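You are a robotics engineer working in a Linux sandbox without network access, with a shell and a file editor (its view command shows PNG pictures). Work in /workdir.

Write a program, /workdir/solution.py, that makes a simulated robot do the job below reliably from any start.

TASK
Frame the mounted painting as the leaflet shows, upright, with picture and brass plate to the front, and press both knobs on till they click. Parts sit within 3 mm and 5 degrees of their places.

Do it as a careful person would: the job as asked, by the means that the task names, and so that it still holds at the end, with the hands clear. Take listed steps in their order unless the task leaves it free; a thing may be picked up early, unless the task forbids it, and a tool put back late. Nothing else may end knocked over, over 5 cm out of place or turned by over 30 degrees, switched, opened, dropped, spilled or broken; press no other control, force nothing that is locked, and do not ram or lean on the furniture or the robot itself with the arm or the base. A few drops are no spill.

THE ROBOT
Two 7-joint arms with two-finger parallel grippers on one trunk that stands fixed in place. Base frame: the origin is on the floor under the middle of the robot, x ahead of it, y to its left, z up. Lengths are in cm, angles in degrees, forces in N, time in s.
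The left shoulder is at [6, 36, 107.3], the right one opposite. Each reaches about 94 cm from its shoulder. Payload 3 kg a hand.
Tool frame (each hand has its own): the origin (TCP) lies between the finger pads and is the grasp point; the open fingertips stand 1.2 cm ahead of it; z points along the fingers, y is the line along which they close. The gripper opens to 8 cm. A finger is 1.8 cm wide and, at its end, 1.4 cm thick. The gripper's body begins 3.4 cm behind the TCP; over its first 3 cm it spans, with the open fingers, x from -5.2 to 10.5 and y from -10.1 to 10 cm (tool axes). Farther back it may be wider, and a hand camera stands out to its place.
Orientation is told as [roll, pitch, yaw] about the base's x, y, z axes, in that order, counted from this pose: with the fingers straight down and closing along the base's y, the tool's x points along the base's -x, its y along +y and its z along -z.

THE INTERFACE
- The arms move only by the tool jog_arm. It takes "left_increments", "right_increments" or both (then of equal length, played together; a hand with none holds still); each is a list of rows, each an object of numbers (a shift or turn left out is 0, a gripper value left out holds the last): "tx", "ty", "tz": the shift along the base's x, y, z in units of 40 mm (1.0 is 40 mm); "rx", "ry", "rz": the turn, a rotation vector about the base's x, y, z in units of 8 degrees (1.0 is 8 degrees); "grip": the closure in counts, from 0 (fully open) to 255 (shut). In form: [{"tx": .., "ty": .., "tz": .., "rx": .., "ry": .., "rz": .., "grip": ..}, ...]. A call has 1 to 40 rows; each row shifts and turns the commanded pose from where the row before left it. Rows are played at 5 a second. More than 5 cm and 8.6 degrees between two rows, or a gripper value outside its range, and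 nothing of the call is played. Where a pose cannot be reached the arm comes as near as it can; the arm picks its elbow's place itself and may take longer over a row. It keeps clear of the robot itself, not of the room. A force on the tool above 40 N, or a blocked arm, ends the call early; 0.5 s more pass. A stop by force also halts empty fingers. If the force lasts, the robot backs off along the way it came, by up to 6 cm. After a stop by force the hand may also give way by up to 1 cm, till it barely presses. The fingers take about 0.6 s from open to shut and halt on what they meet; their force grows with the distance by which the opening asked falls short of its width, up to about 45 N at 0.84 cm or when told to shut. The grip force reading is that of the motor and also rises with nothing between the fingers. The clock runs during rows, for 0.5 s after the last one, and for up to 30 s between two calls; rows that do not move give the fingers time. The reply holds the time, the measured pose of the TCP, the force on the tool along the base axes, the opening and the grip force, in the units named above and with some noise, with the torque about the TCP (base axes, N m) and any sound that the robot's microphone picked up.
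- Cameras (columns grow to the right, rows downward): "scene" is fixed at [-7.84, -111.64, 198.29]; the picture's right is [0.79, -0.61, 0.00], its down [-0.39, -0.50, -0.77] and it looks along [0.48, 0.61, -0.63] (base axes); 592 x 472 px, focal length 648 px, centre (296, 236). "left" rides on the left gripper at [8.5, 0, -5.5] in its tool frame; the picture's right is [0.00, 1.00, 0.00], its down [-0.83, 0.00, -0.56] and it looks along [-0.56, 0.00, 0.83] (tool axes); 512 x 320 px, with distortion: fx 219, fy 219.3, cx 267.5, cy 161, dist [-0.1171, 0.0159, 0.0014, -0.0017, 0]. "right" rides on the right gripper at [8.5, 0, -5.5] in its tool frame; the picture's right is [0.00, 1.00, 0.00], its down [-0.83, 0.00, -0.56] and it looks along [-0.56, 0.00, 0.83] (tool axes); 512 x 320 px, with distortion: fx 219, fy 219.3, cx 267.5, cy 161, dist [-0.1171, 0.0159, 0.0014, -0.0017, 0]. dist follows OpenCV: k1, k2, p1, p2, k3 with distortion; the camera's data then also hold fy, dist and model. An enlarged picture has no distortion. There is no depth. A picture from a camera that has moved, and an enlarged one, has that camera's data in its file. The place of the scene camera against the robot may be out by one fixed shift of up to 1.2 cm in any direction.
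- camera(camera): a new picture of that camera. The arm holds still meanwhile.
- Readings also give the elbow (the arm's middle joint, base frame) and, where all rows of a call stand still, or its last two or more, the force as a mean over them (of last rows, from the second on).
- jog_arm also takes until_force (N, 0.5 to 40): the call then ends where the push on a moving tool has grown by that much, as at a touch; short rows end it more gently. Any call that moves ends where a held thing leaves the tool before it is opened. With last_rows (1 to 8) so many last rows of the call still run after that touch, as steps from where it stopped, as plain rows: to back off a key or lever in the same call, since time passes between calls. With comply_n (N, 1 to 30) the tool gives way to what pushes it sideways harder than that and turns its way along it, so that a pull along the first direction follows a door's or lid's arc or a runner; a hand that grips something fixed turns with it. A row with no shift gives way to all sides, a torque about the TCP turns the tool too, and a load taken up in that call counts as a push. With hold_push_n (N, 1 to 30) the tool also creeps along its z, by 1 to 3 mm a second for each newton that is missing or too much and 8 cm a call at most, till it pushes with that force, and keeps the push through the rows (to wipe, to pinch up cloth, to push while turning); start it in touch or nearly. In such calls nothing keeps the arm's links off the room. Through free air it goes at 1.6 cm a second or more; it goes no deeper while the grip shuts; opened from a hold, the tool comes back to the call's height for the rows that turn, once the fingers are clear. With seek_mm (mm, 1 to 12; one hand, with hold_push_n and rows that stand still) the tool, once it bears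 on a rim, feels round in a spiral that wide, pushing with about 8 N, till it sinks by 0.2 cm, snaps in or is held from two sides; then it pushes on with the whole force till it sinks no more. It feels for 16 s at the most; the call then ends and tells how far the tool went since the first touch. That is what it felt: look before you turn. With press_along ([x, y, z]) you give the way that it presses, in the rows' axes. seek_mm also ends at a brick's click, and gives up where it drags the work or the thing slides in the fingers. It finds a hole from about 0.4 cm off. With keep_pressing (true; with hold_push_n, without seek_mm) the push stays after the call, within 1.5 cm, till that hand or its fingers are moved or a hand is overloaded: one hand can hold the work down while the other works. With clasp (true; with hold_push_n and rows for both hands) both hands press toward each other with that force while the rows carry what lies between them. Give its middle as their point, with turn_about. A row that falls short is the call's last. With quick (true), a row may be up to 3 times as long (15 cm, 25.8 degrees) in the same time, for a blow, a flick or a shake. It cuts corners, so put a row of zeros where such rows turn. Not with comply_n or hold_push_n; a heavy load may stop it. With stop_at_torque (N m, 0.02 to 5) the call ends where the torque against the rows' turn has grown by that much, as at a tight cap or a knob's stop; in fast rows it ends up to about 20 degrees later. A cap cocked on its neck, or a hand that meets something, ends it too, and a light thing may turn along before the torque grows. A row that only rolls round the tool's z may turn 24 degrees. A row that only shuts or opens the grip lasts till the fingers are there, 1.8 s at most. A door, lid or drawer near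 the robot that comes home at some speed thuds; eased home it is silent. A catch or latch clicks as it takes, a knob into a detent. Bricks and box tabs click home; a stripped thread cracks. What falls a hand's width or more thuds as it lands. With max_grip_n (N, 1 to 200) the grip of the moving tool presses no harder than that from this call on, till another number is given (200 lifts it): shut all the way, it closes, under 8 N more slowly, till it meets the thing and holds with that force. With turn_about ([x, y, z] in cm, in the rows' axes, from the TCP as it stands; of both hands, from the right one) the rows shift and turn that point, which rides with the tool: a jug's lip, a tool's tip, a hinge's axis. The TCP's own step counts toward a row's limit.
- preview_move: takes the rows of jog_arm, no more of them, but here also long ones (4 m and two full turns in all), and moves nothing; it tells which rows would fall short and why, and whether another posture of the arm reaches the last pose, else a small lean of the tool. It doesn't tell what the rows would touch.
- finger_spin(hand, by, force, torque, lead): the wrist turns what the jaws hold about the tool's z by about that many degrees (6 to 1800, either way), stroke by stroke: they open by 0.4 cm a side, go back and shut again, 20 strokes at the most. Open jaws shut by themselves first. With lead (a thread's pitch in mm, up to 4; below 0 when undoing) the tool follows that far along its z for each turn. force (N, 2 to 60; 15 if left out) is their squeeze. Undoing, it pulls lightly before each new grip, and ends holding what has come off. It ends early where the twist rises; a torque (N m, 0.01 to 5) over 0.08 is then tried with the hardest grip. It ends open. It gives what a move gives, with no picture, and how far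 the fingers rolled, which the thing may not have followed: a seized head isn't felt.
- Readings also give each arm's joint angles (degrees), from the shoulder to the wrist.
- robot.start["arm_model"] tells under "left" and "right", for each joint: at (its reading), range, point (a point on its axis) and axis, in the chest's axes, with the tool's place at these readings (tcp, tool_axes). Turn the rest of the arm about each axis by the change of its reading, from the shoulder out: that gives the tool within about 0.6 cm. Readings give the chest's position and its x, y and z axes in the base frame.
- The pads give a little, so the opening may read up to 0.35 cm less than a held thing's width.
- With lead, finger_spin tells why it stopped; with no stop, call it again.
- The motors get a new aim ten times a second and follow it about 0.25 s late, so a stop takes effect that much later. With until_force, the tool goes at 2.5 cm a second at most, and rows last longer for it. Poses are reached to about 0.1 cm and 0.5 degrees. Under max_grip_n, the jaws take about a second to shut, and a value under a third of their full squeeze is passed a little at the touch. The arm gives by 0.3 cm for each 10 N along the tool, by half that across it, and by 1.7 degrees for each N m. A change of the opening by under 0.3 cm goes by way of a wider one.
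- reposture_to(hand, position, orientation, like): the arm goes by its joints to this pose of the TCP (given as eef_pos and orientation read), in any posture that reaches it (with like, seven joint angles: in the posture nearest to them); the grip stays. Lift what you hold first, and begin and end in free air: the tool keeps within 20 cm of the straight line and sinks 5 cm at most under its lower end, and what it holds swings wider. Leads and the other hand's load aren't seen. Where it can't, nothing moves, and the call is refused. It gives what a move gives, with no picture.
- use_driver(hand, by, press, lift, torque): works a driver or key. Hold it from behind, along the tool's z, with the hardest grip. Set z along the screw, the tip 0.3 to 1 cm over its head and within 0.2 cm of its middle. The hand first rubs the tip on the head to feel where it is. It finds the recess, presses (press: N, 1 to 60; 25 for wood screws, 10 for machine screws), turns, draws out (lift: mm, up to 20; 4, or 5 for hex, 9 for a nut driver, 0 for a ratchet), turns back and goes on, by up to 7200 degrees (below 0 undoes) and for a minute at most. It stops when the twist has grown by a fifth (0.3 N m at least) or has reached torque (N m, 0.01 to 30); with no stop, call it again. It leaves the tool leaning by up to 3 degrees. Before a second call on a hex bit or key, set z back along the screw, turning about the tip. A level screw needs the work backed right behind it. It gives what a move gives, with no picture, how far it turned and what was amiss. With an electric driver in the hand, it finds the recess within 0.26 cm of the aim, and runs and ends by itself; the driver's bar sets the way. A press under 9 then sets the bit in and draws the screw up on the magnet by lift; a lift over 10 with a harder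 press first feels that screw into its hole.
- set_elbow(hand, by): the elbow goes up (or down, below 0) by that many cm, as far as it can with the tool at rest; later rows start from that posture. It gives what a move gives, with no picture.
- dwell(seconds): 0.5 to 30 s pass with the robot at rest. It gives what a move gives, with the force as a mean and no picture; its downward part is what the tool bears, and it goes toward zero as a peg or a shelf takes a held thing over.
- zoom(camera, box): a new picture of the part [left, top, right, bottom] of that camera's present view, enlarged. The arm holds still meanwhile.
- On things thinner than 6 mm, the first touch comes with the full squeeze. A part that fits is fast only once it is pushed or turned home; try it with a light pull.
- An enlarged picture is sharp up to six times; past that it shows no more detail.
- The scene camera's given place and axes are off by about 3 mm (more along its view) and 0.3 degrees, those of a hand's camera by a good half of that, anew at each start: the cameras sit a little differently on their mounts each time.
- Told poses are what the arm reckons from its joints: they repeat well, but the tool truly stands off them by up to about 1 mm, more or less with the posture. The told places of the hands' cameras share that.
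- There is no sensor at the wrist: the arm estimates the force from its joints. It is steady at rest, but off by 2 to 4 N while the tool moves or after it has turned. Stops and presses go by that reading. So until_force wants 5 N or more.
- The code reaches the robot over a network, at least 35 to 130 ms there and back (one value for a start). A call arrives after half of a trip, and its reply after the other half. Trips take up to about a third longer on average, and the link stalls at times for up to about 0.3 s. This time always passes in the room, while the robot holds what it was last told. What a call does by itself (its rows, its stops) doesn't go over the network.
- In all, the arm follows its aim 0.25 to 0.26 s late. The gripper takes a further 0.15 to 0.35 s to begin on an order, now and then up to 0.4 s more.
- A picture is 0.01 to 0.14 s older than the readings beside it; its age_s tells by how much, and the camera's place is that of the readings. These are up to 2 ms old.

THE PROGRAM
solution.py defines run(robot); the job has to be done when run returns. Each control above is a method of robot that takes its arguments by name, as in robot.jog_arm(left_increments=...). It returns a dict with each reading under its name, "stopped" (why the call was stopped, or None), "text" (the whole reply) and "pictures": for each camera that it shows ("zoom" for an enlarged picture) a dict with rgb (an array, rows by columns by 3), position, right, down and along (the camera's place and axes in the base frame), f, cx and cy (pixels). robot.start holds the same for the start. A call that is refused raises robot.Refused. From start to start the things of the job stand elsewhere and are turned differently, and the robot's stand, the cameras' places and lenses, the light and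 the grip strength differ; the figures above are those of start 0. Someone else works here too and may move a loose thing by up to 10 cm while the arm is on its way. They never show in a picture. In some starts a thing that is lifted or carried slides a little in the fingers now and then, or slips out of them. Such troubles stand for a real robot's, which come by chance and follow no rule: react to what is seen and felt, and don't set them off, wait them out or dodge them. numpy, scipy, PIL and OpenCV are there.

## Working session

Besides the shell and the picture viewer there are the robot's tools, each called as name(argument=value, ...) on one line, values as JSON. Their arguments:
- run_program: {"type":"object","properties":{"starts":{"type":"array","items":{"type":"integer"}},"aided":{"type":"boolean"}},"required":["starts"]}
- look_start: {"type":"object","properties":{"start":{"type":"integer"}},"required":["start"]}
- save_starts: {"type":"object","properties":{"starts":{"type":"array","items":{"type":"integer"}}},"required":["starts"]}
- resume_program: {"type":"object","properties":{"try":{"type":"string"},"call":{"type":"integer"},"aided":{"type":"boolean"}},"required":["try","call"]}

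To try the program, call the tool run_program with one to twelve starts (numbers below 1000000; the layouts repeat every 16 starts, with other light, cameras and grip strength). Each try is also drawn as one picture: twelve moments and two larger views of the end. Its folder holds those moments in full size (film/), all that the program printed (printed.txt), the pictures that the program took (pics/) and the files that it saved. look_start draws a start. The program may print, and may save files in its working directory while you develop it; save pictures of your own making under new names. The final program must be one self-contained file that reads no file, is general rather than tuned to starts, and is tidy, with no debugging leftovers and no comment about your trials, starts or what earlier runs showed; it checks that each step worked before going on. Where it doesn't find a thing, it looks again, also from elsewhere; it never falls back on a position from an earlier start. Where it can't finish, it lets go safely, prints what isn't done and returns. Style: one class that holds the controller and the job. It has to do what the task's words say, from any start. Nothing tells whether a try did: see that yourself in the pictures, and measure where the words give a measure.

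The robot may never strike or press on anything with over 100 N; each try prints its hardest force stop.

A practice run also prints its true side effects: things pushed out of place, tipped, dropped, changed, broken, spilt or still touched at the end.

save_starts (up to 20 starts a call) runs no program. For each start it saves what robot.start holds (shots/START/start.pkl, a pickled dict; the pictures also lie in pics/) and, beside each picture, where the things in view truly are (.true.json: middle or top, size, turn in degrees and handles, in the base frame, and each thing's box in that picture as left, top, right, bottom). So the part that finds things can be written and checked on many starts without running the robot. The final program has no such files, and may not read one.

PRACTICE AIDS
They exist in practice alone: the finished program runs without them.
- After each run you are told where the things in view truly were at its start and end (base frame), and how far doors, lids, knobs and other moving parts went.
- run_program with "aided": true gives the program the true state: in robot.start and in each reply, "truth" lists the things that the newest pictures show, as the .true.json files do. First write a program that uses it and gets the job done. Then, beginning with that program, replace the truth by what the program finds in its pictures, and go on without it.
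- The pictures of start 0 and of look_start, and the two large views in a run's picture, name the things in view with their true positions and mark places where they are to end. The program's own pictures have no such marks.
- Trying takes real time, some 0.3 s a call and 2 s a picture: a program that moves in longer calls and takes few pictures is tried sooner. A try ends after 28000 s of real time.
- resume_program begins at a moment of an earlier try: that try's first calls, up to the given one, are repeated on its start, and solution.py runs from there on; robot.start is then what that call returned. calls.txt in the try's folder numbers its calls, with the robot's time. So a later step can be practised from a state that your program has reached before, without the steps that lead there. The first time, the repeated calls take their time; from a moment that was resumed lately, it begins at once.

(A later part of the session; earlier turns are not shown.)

```bash
cd /workdir/dev; cat dbg.py mf.py fake.py; cat lg; cat /tmp/sl.py
```

```text
import pickle, time, traceback, warnings
warnings.filterwarnings('ignore')
np.set_printoptions(precision=2, suppress=True, linewidth=200)
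TN={'frame plinth':'plinth','grooved post':'post','clear pane':'pane','window mount':'mount','mounted painting':'painting','backing board':'board','top rail':'rail','brass knob':'knob','slotted block':'block','framing leaflet':'leaflet'}
LOG=[]
class Dbg(Framer):
    n=0; nm=0; truth=None; quiet=False
    def log(s,*a):
        LOG.append(f"[{s.n} {s.reading['time']:.0f}s] "+' '.join(map(str,a))+'\n'); open('log.txt','a').write(LOG[-1])
    def send(s,control,**a):
        try: r=Framer.send(s,control,**a)
        except s.robot.Refused as e:
            s.log('REFUSED',control,e); raise
        s.n+=1
        ex=[l for l in r['text'].split('\n') if not l.startswith(('left_','right_','time','chest','left joints','right joints','stops so far'))]
        if control in('jog_arm','reposture_to','dwell'):
            h=a.get('hand') or ('left' if 'left_increments' in a else 'right')
            if ex or 'until_force' in a or 'hold_push_n' in a: s.log('   ',control[:3],h,{k:v for k,v in a.items() if k in('until_force','hold_push_n')},r[h+'_eef_pos'],'F',r[h+'_force'],'w',r[h+'_grip_width'],[e[:110] for e in ex])
            if 'other arm' in r['text']:
                A=s.whole_arm(h); B=s.whole_arm(OTHER[h]); G=np.array([[box_clearance([np.eye(4)],[x],[y])[0] for y in B] for x in A])
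                s.log('NOTE arms',round(G.min(),1),[int(x) for x in np.unravel_index(G.argmin(),G.shape)],s.angles(h),s.angles(OTHER[h]),ex)
            if 'passed its limit' in r['text'] or 'thud' in r['text']: s.log('NOTE',ex)
            if control=='reposture_to' and np.abs(s.angles(h)-a['like']).max()>12: s.log('POSTURE off',s.angles(h),np.array(a['like']))
        if control=='zoom' and 'truth' in r:
            s.truth=s.truth or {}
            for t in r['truth']: s.truth[(TN.get(t['name']),)+tuple(t['centre'])]=(s.n,t)
            s.last_truth=r['truth']
        return r
    def measure(s,views,bodies,camera_slack=0.0,**o):
        if s.quiet: return Framer.measure(s,views,bodies,camera_slack,**o)
        pre=pickle.dumps(([SimpleNamespace(**{k:v for k,v in vars(w).items() if k not in('lab','tint')}) for w in views],bodies,s.but([p for b in bodies for p in b[0]]),camera_slack,o))
        old=[b[0][0].pose for b in bodies]; vp=[w.pose for w in views]
        res=Framer.measure(s,views,bodies,camera_slack,**o); s.nm+=1
        name=f'm{s.n:04d}_{s.nm:03d}_{bodies[0][0][0].kind}'.replace(' ','')
        open(name+'.pkl','wb').write(pre)
        allp=s.parts; ims=[]
        for w in views:
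            im=w.rgb[:,:,::-1].copy()
            for k,b in enumerate(bodies):
                P,_,_=edge_points(w,b[0],s.but(b[0]),12.)
                for u in project(w,P): cv2.circle(im,(int(u[0]*8),int(u[1]*8)),6,[(255,0,255),(255,255,0),(0,255,255),(255,0,0)][k%4],-1,cv2.LINE_AA,3)
            ims.append(im)
        cv2.imwrite(name+'.jpg',np.hstack(ims) if len(ims)<4 else np.vstack([np.hstack((ims+[ims[0]*0]*2)[i:i+3]) for i in range(0,len(ims),3)]),[1,92])
        s.log('  fit',name,[(b[0][0].kind,round(float(m[0]),2),m[1],np.r_[difference(o_,b[0][0].pose)]) for b,m,o_ in zip(bodies[:3],res,old)],[np.r_[difference(a,w.pose)] for a,w in zip(vp,views)][:1] if np.max(camera_slack)>0 else '')
        return res
    def take_hold(s,hand,part):
        Framer.take_hold(s,hand,part); g=inverse(part.in_hand)
        s.log('hold',hand,part.kind,'at',g[:3,3],'z',g[:3,2],'w',s.opening(hand),'tool',s.tool(hand)[:3,3],'q',s.angles(hand).round())
    def settle(s,hand,goal,tip,**k):
        n=s.n; Framer.settle(s,hand,goal,tip,**k)
        s.log('  settled',s.n-n,'miss',apply(s.tool(hand),tip)-apply(goal,tip),difference(goal,s.tool(hand))[1])
    def try_entry(s,part,seat,aside):
        r=Framer.try_entry(s,part,seat,aside); P=inverse(s.plinth.pose@shift(seat[:3,3]))@part.pose
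        s.log('TAP',part.kind,part.holder,aside,'in' if r else 'OUT','depth',round(s.depth(part,seat),2),'foot',apply(P,[0,0,-TENON*(part.kind=='post')])[:2],difference(s.plinth.pose@seat,part.pose)[1]); return r
    def calibrate(s,h):
        a=s.mount[h]; Framer.calibrate(s,h); s.log('CAL',h,np.r_[difference(np.eye(4),inverse(a)@s.mount[h])])
    def examine(s,k):
        a=k.pose; s.hush(Framer.examine,k); s.log('examined',k.kind,middle_of(k),'turned',round(distance(a,k.pose)[1]),'up',round(k.pose[2,2],1),getattr(s,'qs',[])[-6:]); s.qs=[]
    def match(s,*a):
        q=Framer.match(s,*a); s.qs=getattr(s,'qs',[])[-8:]+[round(float(q),2)]; return q
    def wedged(s,v,*a):
        r=Framer.wedged(s,v,*a)
        if r: s.log('NOTE wedged')
        return r
    def save(s,tag):
        pickle.dump({k:v for k,v in vars(s).items() if k not in('robot','reading')},open(f'state_{tag}.pkl','wb')); s.log('STATE',tag,'cpu',round(time.process_time()))
    def install(s,part):
        s.save(f'{s.n}'); s.log('=== install',part.kind); Framer.install(s,part)
    def park(s,part,*k):
        s.log('=== park',part.kind,middle_of(part)); Framer.park(s,part,*k); s.log('parked',middle_of(part))
    def ribbing(s,*a):
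        r=Framer.ribbing(s,*a); s.log('  ribbing',r); return r
    def slide_aside(s,p,k):
        s.log('=== slide',p.kind,middle_of(p)); Framer.slide_aside(s,p,k); s.log('slid',middle_of(p),yaw_of(p.pose))
    def grip(s,p,plan):
        if plan: s.log('  grip',p.kind,plan.hand,plan.approach[1:],plan.approach[0][:3,3],round(plan.cost,1))
        return Framer.grip(s,p,plan)
    def report(s,e):
        s.log('TROUBLE',e,[x.name for x in traceback.extract_tb(e.__traceback__) if x.name not in('run','work','attempt')][-5:]); s.ntr=getattr(s,'ntr',0)+1
        s.save(f'{s.n}')
        if s.ntr>=MAXT : raise SystemError('stop')
    def read_table(s,views):
        pickle.dump(([SimpleNamespace(**{k:v for k,v in vars(w).items() if k not in('lab','tint')}) for w in views],s.parts,s.table_tint),open(f'survey_{s.n}.pkl','wb'))
        s.quiet=True; Framer.read_table(s,views); s.quiet=False
        s.log('SURVEY',len(s.parts),[(p.kind,middle_of(p).round(1).tolist()) for p in s.loose()])
    def hush(s,f,*a,**k):
        q,s.quiet=s.quiet,True
        try: return f(s,*a,**k)
        finally: s.quiet=q
    def draw(s,views,part,tag):
        s.nm+=1; name=f'm{s.n:04d}_{s.nm:03d}_{part.kind}_{tag}'; ims=[]
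        for w in views:
            im=w.rgb[:,:,::-1].copy()
            for u in project(w,edge_points(w,[part],s.but([part]),12.)[0]): cv2.circle(im,(int(u[0]*8),int(u[1]*8)),6,(255,0,255),-1,cv2.LINE_AA,3)
            ims.append(im)
        cv2.imwrite(name+'.jpg',np.hstack(ims),[1,92]); return name
    def dump(s,views,part,*rest):
        return pickle.dumps(([SimpleNamespace(**{k:v for k,v in vars(w).items() if k not in('lab','tint')}) for w in views],part,s.but([part]),rest))
    def refind(s,part,views,*a):
        pre=s.dump(views,part,*a); old=part.pose
        try: s.hush(Framer.refind,part,views,*a)
        finally:
            name=s.draw(views,part,'refind'); open(name+'.pkl','wb').write(pre); new=part.pose
            q=s.hush(Framer.match,part,views,0,0); move_group(s.group_of(part),new@inverse(part.pose))
            s.log('  ',name,round(q,2),np.r_[difference(old,new)],'up',round(new[2,2],1))
    def best_fit(s,part,views,motions,frame,slack,*a):
        pre=s.dump(views,part,frame,slack); old=part.pose
        q=s.hush(Framer.best_fit,part,views,motions,frame,slack,*a)
        name=s.draw(views,part,'best'); open(name+'.pkl','wb').write(pre)
        d=difference(inverse(frame)@old,inverse(frame)@part.pose)
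        s.log('  ',name,round(q,2),np.r_[d],'NOTE slid' if part.holder and distance(old,part.pose)[0]>0.7 else '')
        return q
    def still_there(s,part,hand):
        group,before=s.group_of(part),part.pose; views=[s.photo(hand, corners_of(boxes_of(group)), 1.5)]
        share,count=s.hush(Framer.measure,views,[s.body(part)])[0]; d=difference(before,part.pose)
        s.log('  ',s.draw(views,part,'still'),round(share,2),count,np.r_[d]); move_group(group, before @ inverse(part.pose))
        return share > 0.45 or count < 15
    def look_over(s):
        s.log('=== look over'); Framer.look_over(s)
    def shares(s,v,what,*a):
        r=Framer.shares(s,v,what,*a)
        if not s.undone(): s.log('  shares',what,r)
        return r
    def press(s,p):
        s.log('NOTE press',p.kind); Framer.press(s,p)
    def check_seat(s,part,hand):
        r=Framer.check_seat(s,part,hand); s.log('seat',part.kind,np.array(r)); return r
MAXT=14
def run(robot):
    d=Dbg(robot)
    try: d.run()
    except SystemError: pass
    except Exception: d.log(traceback.format_exc())
    open('log.txt','w').write(''.join(LOG)); print(''.join(l[:160]+'\n'*(len(l)>160) for l in LOG if 'TROUBLE' in l or 'Traceback' in l or 'NOTE' in l),'undone',d.undone(),d.faults)
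from sv import *
import __main__
def state(run,k,tag):
    f=Framer(FakeRobot(k%16)); f.__dict__.update(pickle.load(open(f'/workdir/runs/{run}_start{k}/state_{tag}.pkl','rb'))); return f
def meas(run,k,n):
    views,bodies,others,cs,o=pickle.load(open(glob.glob(f'/workdir/runs/{run}_start{k}/m{n:04d}_*.pkl')[-1],'rb'))
    for v in views: develop(v)
    return views,bodies,others,cs,o
if __name__=='__main__':
    f=state('012',8,124); views,bodies,others,cs,o=meas('012',8,127)
    f.parts=others+bodies[0][0]; v=views[0]
    m=f.mask(v); print(f.table_tint, np.median(v.tint[m>0.5],0))
    cv2.imwrite('/tmp/a.png',np.hstack([v.rgb[...,::-1],np.uint8(np.dstack([m]*3)*255)]))
def part_pkl(run,k,n):
    views,part,others,rest=pickle.load(open(sorted(glob.glob(f'/workdir/runs/{run}_start{k}/m{n:04d}_*_[rb]e*.pkl'))[-1],'rb'))
    for v in views: develop(v)
    tag=max(int(x.split('_')[-1][:-4]) for x in glob.glob(f'/workdir/runs/{run}_start{k}/state_*.pkl'))
    f=state(run,k,tag); f.parts=others+[part]
    return f,views,part,rest
import sys,pickle,json,time,traceback,importlib.util,warnings
warnings.filterwarnings('ignore')
import numpy as np
np.set_printoptions(precision=2, suppress=True, linewidth=200)
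src=open('/workdir/dev/geo.py').read()+open('/workdir/dev/ctl.py').read()
import os
if not os.path.exists('/tmp/sol_fake.py') or open('/tmp/sol_fake.py').read()!=src: open('/tmp/sol_fake.py','w').write(src)
sys.path.insert(0,'/tmp')
from sol_fake import *
import sol_fake as S
TN={'frame plinth':'plinth','grooved post':'post','clear pane':'pane','window mount':'mount','mounted painting':'painting','backing board':'board','top rail':'rail','brass knob':'knob','slotted block':'block','framing leaflet':'leaflet'}
def truth(k):
    T={}
    for c in('scene','left','right'):
        d=json.load(open(f'/workdir/shots/{k}/pics/000_{c}.true.json'))
        for t in (d if isinstance(d,list) else d['things']):
            T[(TN.get(t['name']),)+tuple(t['centre'])]=t
    return T
def part_of(kind,c,yaw):
    P=placed(*c,yaw+90)
    P=P@{'plinth':shift(0,0,1.2),'post':turn(Y,90)@turn(Z,180)@shift(0,0,-9.2),'rail':shift(0,0,-.7),'knob':shift(0,0,-1.1),'block':shift(0,0,-1.3),'leaflet':shift(-7,0,-13.3)@turn(Y,25)}.get(kind,shift(0,0,-8.9))
    return new_part(kind,P)
class Refused(Exception): pass
class FakeRobot:
    Refused=Refused
    def __init__(s,k):
        s.start=pickle.load(open(f'/workdir/shots/{k}/start.pkl','rb'))
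        s.chain={h:arm_chain(s.start,h) for h in HANDS}
        s.q={h:np.array(s.start[h+'_joint angles']) for h in HANDS}; s.w={h:8.0 for h in HANDS}; s.n=0; s.next_width=0
    def tool(s,h): return forward(s.chain[h],s.q[h])[0,6]@s.chain[h].tool
    def reply(s,stopped=None):
        s.n+=1
        r={'stopped':stopped,'text':'','time':s.n}
        for h in HANDS:
            T=s.tool(h); r[h+'_eef_pos']=T[:3,3].tolist(); r[h+'_orientation']=Rotation.from_matrix((T@inverse(DOWN))[:3,:3]).as_euler('xyz',degrees=True).tolist()
            r[h+'_joint angles']=s.q[h].tolist(); r[h+'_grip_width']=s.w[h]; r[h+'_force']=[0,0,0]; r[h+'_ft_torque']=[0,0,0]
        return r
    def reposture_to(s,hand,position,orientation,like):
        s.q[hand]=np.array(like); return s.reply()
    def dwell(s,seconds): return s.reply()
    def jog_arm(s,**a):
        for h in HANDS:
            if h+'_increments' not in a: continue
            T=s.tool(h); rows=a[h+'_increments']
            for i,r in enumerate(rows):
                p=T[:3,3]+4*np.array([r.get(k,0) for k in('tx','ty','tz')])
                T=turn(np.array([r.get(k,0) for k in('rx','ry','rz')]),8)@T; T[:3,3]=p
                if 'grip' in r: s.w[h]=max(8*(1-r['grip']/255),s.next_width if r['grip']==255 else 0)
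                if i%3==2 or i==len(rows)-1:
                    q,ok=solve_postures(s.chain[h],T[None],[s.q[h]],6,0.0); s.q[h]=q[0]
            if distance(s.tool(h),T)[0]>0.5: print('   !! jog short',h,distance(s.tool(h),T),s.q[h])
        return s.reply('touch' if a.get('until_force')==6 and len(rows)==8 else None)
class FakeFramer(Framer):
    def photo(s,*a,**k): s.pics=getattr(s,'pics',0)+1; return None
    def measure(s,views,bodies,*a,**k): return [(1.0,100)]*len(bodies)
    def refind(s,*a,**k): pass
    def still_there(s,*a): return True
    def calibrate(s,*a): pass
    def clutter(s,*a): return []
    def shares(s,*a): return [1]
    def check_seat(s,p,h): s.clicked=True; return 1.0,0.0
    def find_grooves(s,p,h):
        if not hasattr(p,'fl'): p.fl=1; p.pose,p.in_hand=p.pose@turn(Z,180),p.in_hand@turn(Z,180)
    def inspect_load(s,*a,**k): return True
    def best_fit(s,*a,**k): return 1.0
    def close_on(s,hand,part,grasp):
        s.robot.next_width=grasp_width(part.kind,grasp); return Framer.close_on(s,hand,part,grasp)
    def take_hold(s,hand,part):
        Framer.take_hold(s,hand,part); g=inverse(part.in_hand)
        if s.verbose: print('  hold',hand,part.kind,'at',g[:3,3],'z',g[:3,2],'tool',s.tool(hand)[:3,3],s.tool(hand)[:3,2],'q',s.angles(hand).round(),'cpu',round(time.process_time(),1))
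    def slide_aside(s,p,k):
        a=p.pose; Framer.slide_aside(s,p,k); s.notes.append(f'slide {p.kind} {difference(a,p.pose)[0][:2].round()} {difference(a,p.pose)[1][2]:.0f}')
    def match(s,p,*a): return 1-distance(p.pose,s.was)[1]
    def examine(s,p): s.was=p.pose; Framer.examine(s,p); p.pose=s.was
    def park(s,p,*k):
        Framer.park(s,p,*k); s.notes.append(f'park {p.kind} {middle_of(p)[:2].round()}')
    def pick(s,p,plan):
        Framer.pick(s,p,plan)
        if any(plan.approach[1:]): s.notes.append(f'{p.kind} {plan.hand[0]} {plan.approach[1:]} y{plan.approach[0][1,3]:.0f} c{plan.cost:.1f}')
    def report(s,e): raise e
    def survey(s):
        if s.parts: return
        s.parts=pickle.load(open(f'/workdir/dev/lay{s.k}.pkl','rb')); s.table_low[:2]=54.3,-76.5
        for p in s.parts: p.home=p.examined=False
def make(k,verbose=True):
    f=FakeFramer(FakeRobot(k)); f.k=k; f.notes=[]; f.verbose=verbose; return f
if __name__=='__main__':
    for k in map(int,sys.argv[1:]):
        f=make(k,len(sys.argv)<4); t=time.process_time()
        try: f.run(); print(k,'OK',f.robot.n,'calls',f.pics,'pics',round(time.process_time()-t),'s','; '.join(f.notes))
        except RuntimeError as e: print(k,'FAIL',e,[x.name for x in traceback.extract_tb(e.__traceback__)][2:],round(time.process_time()-t),'s','; '.join(f.notes))
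#!/bin/bash
# lg run start from to [width]
sed 's/array//g; s/  */ /g; s/the force on the tool changed by as much as was asked.*/TOUCH/; s/until_force/uf/' /workdir/runs/$1_start$2/log.txt | awk -v a=$3 -v b=$4 '{n=substr($1,2)+0; if(n>=a&&n<=b) print}' | grep -v -E "STATE" | cut -c1-${5:-170}
import glob,re
for f in sorted(glob.glob('0[23]*/log.txt')):
    L=open(f).read().split('\n'); hold=None
    for i,l in enumerate(L):
        if '] hold ' in l: hold=l
        m=re.search(r'\[(\d+) (\d+)s\] TROUBLE the (\w+) slipped.*?(\[.*\])',l)
        if m:
            th=int(re.match(r'\[\d+ (\d+)s',hold).group(1)); tool=re.search(r'tool \[(.*?)\]',hold).group(1).split()
            at=[re.search(r'\} \[(.*?)\]',x).group(1) for x in L[max(0,i-5):i] if re.search(r'(rep|jog) \w+ \{.*\} \[',x) and ('thud' in x or 'left the tool' in x)]
            sv=next((x for x in L[i:] if 'SURVEY' in x),'')
            print(f[:-8].replace('_start','/'),m.group(3),'t',m.group(2),'dt',int(m.group(2))-th,'from',[round(float(t)) for t in tool],'at',at[:1],eval(m.group(4))[0:3],'->',re.findall(r"\('%s', (\[.*?\])"%m.group(3),sv))
```

```bash
cd /workdir/runs; ls | tail -20; ls 035*; cat 035*/printed.txt | head -30; cd /workdir/dev; ./lg 034 99 330 420 200
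```

```text
029_start96
029_start97
029_start98
030_start95
031_start95
032_start95
033_start95
034_start100
034_start101
034_start102
034_start103
034_start104
034_start105
034_start106
034_start107
034_start108
034_start109
034_start111
034_start99
035_start99
calls.txt
film
film.png
pics
printed.txt
solution.py
strip.png
607.7 [78.42, -23.54, 109.09] [-0.8, -0.8, 72.4] 0.16 [4.9, 35.5, 7.3, 64.8, -4.0, 78.8, -60.8]
[330 544s] jog left {'uf': 9} [83.54, 7.83, 91.02] F [0.4, -0.5, -0.4] w 4.25 []
[331 546s] hold left board at [-0. 2.95 15.13] z [ 0. 0. -1.] w 0.22 tool [83.55 7.83 91.02] q [ 18. 58. 6. 57. -18. 54. -46.]
[341 558s] m0341_056_board_best 1.08 [ 0.09 0.02 0.21 -0.02 -0.03 -0. ] 
[341 558s] fit m0341_057_board [('board', 1.0, 95, ([-0.01, -0.15, 0.07, 0.03, -0.01, -0. ])), ('plinth', 0.98, 246, ([-0.08, -0.08, -0.01, -0.09, -0. , -0.16]))] [([-0.04, -0.07, 0.07, -0.12, 0.04, -
[343 562s] jog left {'uf': 8} [66.61, -3.64, 111.32] F [0.5, 0.8, -0.7] w 0.22 []
[346 562s] m0346_058_board_best 1.08 [ 0.19 0.02 0.07 -0.02 0.05 -0. ] 
[346 562s] fit m0346_059_board [('board', 1.0, 100, ([-0.01, -0.19, 0.05, -0.03, -0. , -0. ])), ('plinth', 0.96, 240, ([-0. , -0.01, -0.01, -0.05, 0.03, 0.04]))] [([-0.04, -0.11, 0.07, -0.09, 0.06, -0
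[350 567s] settled 4 miss [ 0.01 -0. -0.26] [ 0.25 -0.17 -0.12]
[351 569s] jog left {'uf': 6} [66.65, -3.01, 110.24] F [-0.7, 0.2, 0.9] w 0.22 []
[352 572s] jog left {'uf': 8} [66.68, -3.48, 109.65] F [0.6, 0.1, -1.8] w 0.22 []
[355 572s] m0355_060_board_best 1.08 [ 0.16 0.02 0.07 -0.02 0.04 0. ] 
[355 572s] fit m0355_061_board [('board', 1.0, 95, ([-0. , -0.17, 0.06, -0.4 , 0.02, 0. ])), ('plinth', 0.96, 233, ([ 0.04, 0.08, 0.01, -0.13, -0.07, -0.08]))] [([-0. , -0.02, 0.04, -0.12, 0.01, -0.14
[355 572s] fit m0355_062_post [('post', 0.99, 76, ([ 0.03, 0.01, -0. , -0.13, -0.05, 2.32])), ('post', 0.98, 96, ([-0.01, -0. , -0. , 0.08, -0.01, -0.83]))] 
[355 572s] TAP board left [0. 0.] in depth 0.9 foot [-0.02 0.07] [-0.21 0.27 0.05]
[356 578s] jog left {'uf': 9} [66.61, -3.67, 96.68] F [0.2, -0.6, 0.3] w 0.22 []
[357 578s] fit m0357_063_post [('post', 0.92, 53, ([-0.06, 0.12, -0. , 0.06, -0.03, 3.94])), ('post', 0.92, 51, ([ 0.01, 0.13, -0. , 0.1 , -0.19, 0.15]))] 
[361 581s] fit m0361_064_plinth [('plinth', 0.96, 297, ([ 0.02, -0.02, -0.02, 0.08, -0.02, 0.11]))] [([-0.02, 0.04, 0.04, 0.03, -0.03, 0.14])]
[361 581s] m0361_065_board_best 1.02 [-0.05 0. 0.03 0.03 -0.02 -0.02] 
[361 581s] seat board [1.02 0.03]
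[361 581s] === install painting
[361 581s] grip painting right (0, 6) [ 0. 0. 15.1] 1.6
[370 596s] m0370_066_painting_refind 0.97 [ 0.03 0.3 -0. 0.01 0.02 0.03] up 1.0
[372 601s] jog right {'uf': 9} [84.94, -45.09, 90.7] F [0.0, 0.6, -0.8] w 3.17 []
[373 601s] m0373_067_painting_still 1.0 104 [-0.01 -0.01 0. -0.01 -0.01 -0.02]
[374 602s] jog right {'uf': 9} [84.1, -44.64, 90.8] F [-0.3, 0.0, 1.2] w 3.17 []
[375 603s] hold right painting at [ 0. 0.02 15.05] z [-0. -0. -1.] w 0.16 tool [ 84.09 -44.65 90.8 ] q [ -7. 54. 1. 60. -3. 64. -65.]
[379 609s] rep right {} [65.73, -6.47, 113.3] F [-0.9, 0.0, 0.8] w 0.0 ['heard: thud']
[379 609s] NOTE ['heard: thud']
[380 610s] TROUBLE the painting slipped out of the right hand ['present', 'travel', '<genexpr>', 'swing', 'check_loads']
[407 652s] SURVEY 14 [('leaflet', [102.7, -16.9, 88.2]), ('plinth', [65.5, -6.5, 76.1]), ('block', [87.9, 5.9, 76.3]), ('block', [84.6, -45.2, 76.3]), ('pane', [68.8, -49.0, 84.7]), ('mount', [69.5, 1
```

View /workdir/runs/035_start99/strip.png

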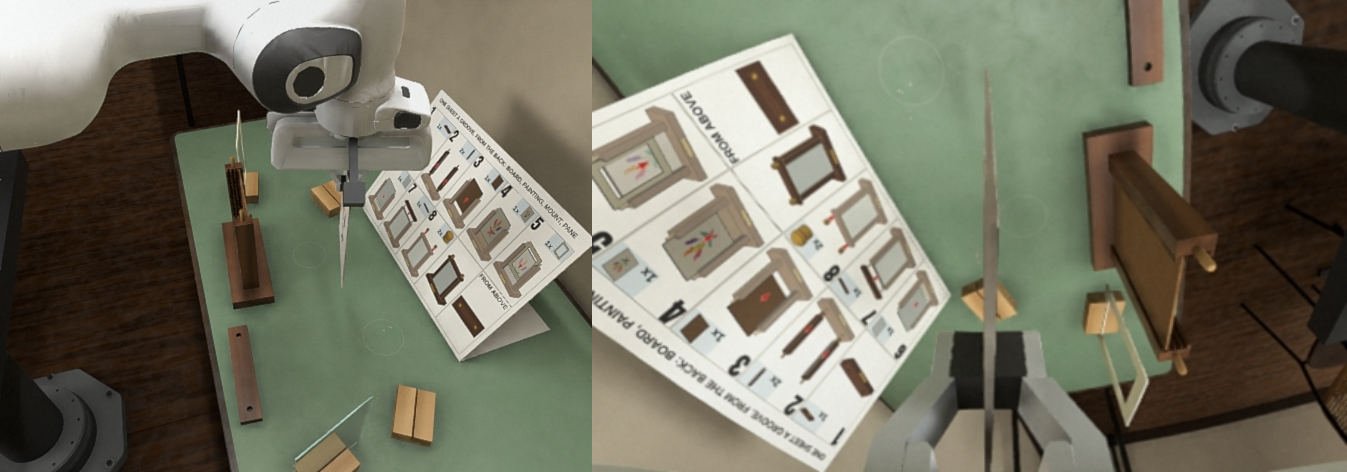

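```bash
cd /workdir/runs; cat 035_start99/solution.py | head -60; cd /workdir/runs; python3 /tmp/sl.py | cut -c1-260
```

```text
import numpy as np, cv2
def run(robot):
    z=robot.start
    print(z["time"],z["right_eef_pos"],z["right_orientation"],z["right_grip_width"],z["right_joint angles"])
    a=np.asarray(robot.camera(camera="scene")["pictures"]["scene"]["rgb"])[...,::-1]
    b=np.asarray(robot.camera(camera="right")["pictures"]["right"]["rgb"])[...,::-1]
    cv2.imwrite("strip.png",np.hstack([a,cv2.resize(b,(755,472))]))
020/49 rail t 152 dt 5 from [63, -15, 77] at ['63.01, -14.76, 81.49'] ['place_plinth', 'park', 'park'] -> ['[63.2, -14.9, 75.7]']
020/49 post t 261 dt 4 from [64, 6, 77] at ['63.97, 6.01, 82.01'] ['place_plinth', 'park', 'park'] -> ['[71.5, -36.7, 76.6]', '[70.0, 3.0, 76.6]']
020/49 post t 460 dt 4 from [63, 29, 77] at ['62.68, 29.0, 81.91'] ['install', 'install', 'present'] -> ['[71.5, -36.6, 76.6]', '[69.5, 28.2, 76.6]']
020/49 post t 620 dt 8 from [71, -36, 77] at ['75.82, -13.23, 97.06'] ['install', 'install', 'present'] -> ['[75.1, -15.4, 76.6]']
020/51 post t 411 dt 6 from [76, -33, 77] at ['76.67, -16.31, 86.69'] ['install', 'install', 'present'] -> ['[78.9, -24.5, 76.1]']
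020/62 post t 409 dt 6 from [64, -30, 77] at ['57.94, -30.27, 98.06'] ['install', 'install', 'present'] -> ['[61.8, -31.1, 76.6]']
021/49 rail t 156 dt 6 from [63, -15, 76] at ['63.94, -50.01, 97.61'] ['park', 'travel', '<genexpr>'] -> []
021/51 knob t 893 dt 3 from [78, -58, 76] at [] ['present', 'fetch', 'pick'] -> ['[72.0, -62.0, 76.1]', '[80.7, -63.3, 76.0]']
021/51 knob t 1029 dt 4 from [81, -63, 77] at ['80.54, -63.14, 80.74'] ['park', 'park', 'pick'] -> ['[80.2, -62.0, 76.1]']
021/51 knob t 1156 dt 6 from [70, -64, 77] at ['75.97, -30.57, 91.72'] ['present', 'travel', '<genexpr>'] -> ['[70.6, -26.5, 76.1]']
021/51 knob t 1234 dt 5 from [71, -27, 77] at [] ['park', 'travel', '<genexpr>'] -> ['[75.0, -40.5, 76.1]']
021/63 rail t 917 dt 6 from [60, -46, 76] at ['59.92, -46.2, 89.51'] ['present', 'travel', '<genexpr>'] -> ['[56.9, -45.7, 75.7]']
021/64 mount t 610 dt 10 from [71, 19, 92] at ['63.16, -5.89, 120.18'] ['present', 'travel', '<genexpr>'] -> []
021/67 knob t 215 dt 7 from [72, -24, 77] at ['78.01, -58.1, 97.51'] ['park', 'travel', '<genexpr>'] -> ['[70.5, -14.1, 76.1]', '[59.5, -2.9, 76.1]']
021/68 knob t 209 dt 5 from [68, -12, 77] at ['67.66, -11.57, 105.73'] ['park', 'travel', '<genexpr>'] -> ['[69.2, -22.7, 76.1]', '[62.9, -0.4, 76.1]']
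023/51 knob t 823 dt 9 from [78, -58, 76] at ['64.7, 0.44, 101.97'] ['present', 'travel', '<genexpr>'] -> ['[72.0, -61.9, 76.1]']
023/67 knob t 817 dt 3 from [78, -58, 77] at [] ['present', 'fetch', 'pick'] -> ['[71.9, -61.9, 76.1]', '[73.3, -53.8, 75.9]']
023/73 post t 382 dt 4 from [72, -30, 77] at ['71.59, -29.58, 81.36'] ['present', 'fetch', 'pick'] -> ['[74.9, -29.6, 76.6]']
023/79 post t 224 dt 4 from [69, 3, 77] at ['68.63, 3.26, 82.07'] ['park', 'park', 'pick'] -> ['[68.5, -31.6, 76.6]', '[73.5, 3.6, 76.6]']
023/80 knob t 315 dt 4 from [68, -5, 77] at ['68.32, -4.68, 81.53'] ['park', 'park', 'pick'] -> ['[63.9, -60.3, 76.1]', '[68.4, -4.7, 75.9]']
023/80 knob t 956 dt 3 from [62, 32, 77] at ['61.91, 32.04, 80.83'] ['present', 'fetch', 'pick'] -> ['[63.9, -60.0, 76.1]', '[62.1, 32.3, 76.1]']
028/81 rail t 229 dt 3 from [63, -15, 77] at ['62.91, -14.8, 80.04'] ['park', 'park', 'pick'] -> ['[62.8, -14.9, 75.7]']
028/82 knob t 266 dt 4 from [68, -13, 77] at [] ['park', 'park', 'pick'] -> ['[68.5, -9.1, 76.2]', '[70.6, -6.9, 76.1]']
028/85 post t 414 dt 6 from [69, -34, 77] at ['69.78, -20.68, 89.17'] ['meet', 'travel', '<genexpr>'] -> ['[70.0, -24.2, 76.1]']
028/85 post t 486 dt 3 from [70, -24, 77] at ['69.54, -24.13, 80.4'] ['present', 'fetch', 'pick'] -> ['[69.9, -24.2, 76.1]']
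028/85 knob t 980 dt 8 from [80, -32, 77] at ['65.61, 0.35, 110.12'] ['present', 'travel', '<genexpr>'] -> ['[69.9, -42.0, 76.1]']
029/67 rail t 144 dt 5 from [64, -17, 76] at ['63.78, -17.16, 81.47'] ['set_down', 'travel', '<genexpr>'] -> ['[63.8, -17.2, 75.7]']
029/90 post t 289 dt 6 from [75, -33, 77] at ['66.54, 5.22, 98.49'] ['meet', 'travel', '<genexpr>'] -> ['[65.8, -58.3, 76.6]', '[76.2, -17.7, 76.6]']
029/90 post t 366 dt 4 from [74, -18, 77] at [] ['present', 'fetch', 'pick'] -> ['[65.9, -58.4, 76.6]', '[75.9, -18.0, 76.6]']
029/94 knob t 239 dt 12 from [66, -11, 77] at ['67.98, 32.05, 81.47'] ['park', 'park', 'set_down'] -> ['[69.9, -23.7, 76.1]', '[64.2, 29.6, 76.2]']
029/97 rail t 145 dt 3 from [63, -15, 76] at ['62.99, -14.89, 79.69'] ['park', 'park', 'pick'] -> ['[62.8, -14.9, 75.7]']
029/97 rail t 218 dt 3 from [63, -15, 77] at ['63.0, -14.82, 80.59'] ['park', 'park', 'pick'] -> ['[62.7, -14.8, 75.7]']
029/98 post t 416 dt 9 from [69, -70, 77] at ['73.41, 2.79, 101.65'] ['meet', 'travel', '<genexpr>'] -> ['[78.0, -12.0, 76.6]']
034/101 post t 369 dt 10 from [68, -33, 77] at ['55.81, 21.34, 113.97'] ['look_at', 'travel', '<genexpr>'] -> ['[70.7, -3.5, 76.6]']
034/102 rail t 162 dt 5 from [62, -13, 77] at ['62.1, -13.36, 105.48'] ['set_down', 'travel', '<genexpr>'] -> ['[99.0, 8.2, 76.6]']
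034/108 post t 467 dt 6 from [64, -30, 77] at ['63.83, -29.66, 105.59'] ['meet', 'travel', '<genexpr>'] -> ['[65.7, -34.3, 76.6]']
034/99 painting t 610 dt 7 from [84, -45, 91] at ['65.73, -6.47, 113.3'] ['present', 'travel', '<genexpr>'] -> []
```

```bash
cd /workdir/dev; export OMP_NUM_THREADS=1 OPENBLAS_NUM_THREADS=1; ./lg 034 101 150 300 220 | grep -v -E "fit m|jog" | head -50; ls ../runs/034_start101/state_*; cat sv.py | head -30
```

```text
[150 258s] m0150_023_plinth_refind 0.95 [ 0.08 -0.06 0. 0. -0. 0.1 ] up 1.0
[150 258s] === install post
[150 258s] grip post left (0, 0) [0. 0. 7.] 0.7
[157 270s] m0157_024_post_refind 0.97 [0.02 0. 0. 0. 0. 0.01] up -0.0
[160 275s] m0160_025_post_still 1.0 78 [-0.01 -0.02 -0. -0. -0. 0.08]
[161 276s] hold left post at [-0.04 0. 7.03] z [ 1. 0. -0.] w 2.17 tool [64.68 19.35 76.64] q [ 12. 39. 4. 112. -4. 29. -27.]
[168 287s] m0168_026_post_best 0.96 [-0.17 0. -0. 0. -0.03 -0. ] 
[168 287s] m0168_027_post_best 0.89 [-0.33 0. 0.05 0. 0.17 0. ] 
[169 287s] ribbing (np.float64(-1.0), np.float64(0.21761982844385322))
[174 294s] m0174_028_post_best 0.93 [ 0.13 0. -0.08 -0. 0.25 -0.01] 
[174 294s] m0174_029_post_best 0.63 [ 1.72 -0. -0.6 -0. 4.5 -0. ] NOTE slid
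[177 299s] hold right post at [-0. 0.01 17.17] z [ 0. 0. -1.] w 3.19 tool [ 73.09 -11.93 99.22] q [ 7. 38. 4. 78. 36. 75. -6.]
[191 316s] m0191_030_post_best 0.85 [ 0.13 -0. -0.03 0.01 -0.03 0.01] 
[196 320s] m0196_032_post_best 0.96 [ 0.26 -0.01 -0.07 0.01 0.09 0.01] 
[202 328s] settled 6 miss [-0.01 0.03 -0.3 ] [ 0.17 0.23 -0.22]
[203 330s] TAP post right [0. 0.] in depth 0.66 foot [-0.02 0.02] [ 0.17 0.23 -0.22]
[208 337s] m0208_035_post_best 0.98 [-0.01 0.01 -0.02 -0.11 -0.04 -0.05] 
[208 337s] seat post [ 0.98 -0.02]
[208 337s] === install post
[208 337s] grip post right (0, 0) [0. 0. 7.] 0.7
[216 353s] m0216_036_post_refind 1.0 [-0.03 -0.13 -0. -0. -0. -0.12] up 0.0
[219 357s] m0219_037_post_still 0.99 87 [ 0.02 0.03 0. 0. -0. -0.1 ]
[220 359s] hold right post at [ 0.04 -0. 7.07] z [1. 0. 0.] w 2.17 tool [ 67.61 -33.28 76.56] q [ 7. 40. -5. 110. 6. 30. 19.]
[224 368s] rep left {} [55.81, 21.34, 113.97] F [-2.4, 1.3, -1.6] w 7.97 ['heard: thud', 'stopped (right hand): the held thing left the tool; the commanded pose is now the measured one']
[224 368s] NOTE ['heard: thud', 'stopped (right hand): the held thing left the tool; the commanded pose is now the measured one']
[225 369s] TROUBLE the post slipped out of the right hand ['look_at', 'travel', '<genexpr>', 'swing', 'check_loads']
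[252 410s] SURVEY 15 [('leaflet', [106.1, -4.9, 88.2]), ('plinth', [64.2, -6.2, 76.1]), ('board', [86.6, 7.4, 84.5]), ('pane', [82.2, -56.2, 84.5]), ('mount', [76.7, 24.9, 84.5]), ('painting', [87.7, -42.8, 84.5]), ('rai
[261 432s] m0261_038_post_refind 0.95 [ 0. -0. -0. 0. -0. -0.] up 0.0
[261 432s] examined post [70.62 -3.48 76.6 ] turned 180 up 0.0 [0.94, 0.95, 0.01, 0.71, 0.0, 0.95]
[261 432s] === install post
[261 432s] === park post [70.62 -3.48 76.6 ]
[261 432s] TROUBLE no hand can get at the post ['park', 'park', 'pick', 'grip', 'grip']
[287 483s] SURVEY 15 [('leaflet', [106.1, -5.0, 88.2]), ('plinth', [64.2, -6.2, 76.1]), ('board', [86.6, 7.3, 84.5]), ('pane', [82.1, -56.2, 84.5]), ('mount', [76.6, 24.9, 84.5]), ('painting', [87.6, -42.8, 84.5]), ('rai
[287 483s] === install post
[287 483s] === park post [70.66 -3.52 76.6 ]
[287 483s] TROUBLE no hand can get at the post ['park', 'park', 'pick', 'grip', 'grip']
../runs/034_start101/state_150.pkl
../runs/034_start101/state_208.pkl
../runs/034_start101/state_225.pkl
../runs/034_start101/state_261.pkl
../runs/034_start101/state_287.pkl
../runs/034_start101/state_308.pkl
../runs/034_start101/state_330.pkl
../runs/034_start101/state_349.pkl
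../runs/034_start101/state_371.pkl
../runs/034_start101/state_391.pkl
../runs/034_start101/state_411.pkl
../runs/034_start101/state_432.pkl
../runs/034_start101/state_451.pkl
../runs/034_start101/state_470.pkl
../runs/034_start101/state_489.pkl
from fake import *
import glob
def load(k):
    f=glob.glob(f'/workdir/runs/01[01]_start{k+16}/survey_*.pkl')[0]
    views,T=pickle.load(open(f,'rb'))
    for v in views: develop(v)
    return views,T
def relab(v):
    v.lab=cv2.cvtColor(cv2.GaussianBlur(v.rgb.astype(np.float32)/255,(0,0),0.8),cv2.COLOR_RGB2Lab)*np.float32([0.8,1,1])
def tile(ims,cols):
    h=max(i.shape[0] for i in ims);w=max(i.shape[1] for i in ims)
    M=np.zeros((-(-len(ims)//cols)*h,cols*w,3),np.uint8)
    for k,i in enumerate(ims):
        r,c=divmod(k,cols); M[r*h:r*h+i.shape[0],c*w:c*w+i.shape[1]]=i if i.ndim==3 else i[...,None]
    return M
```

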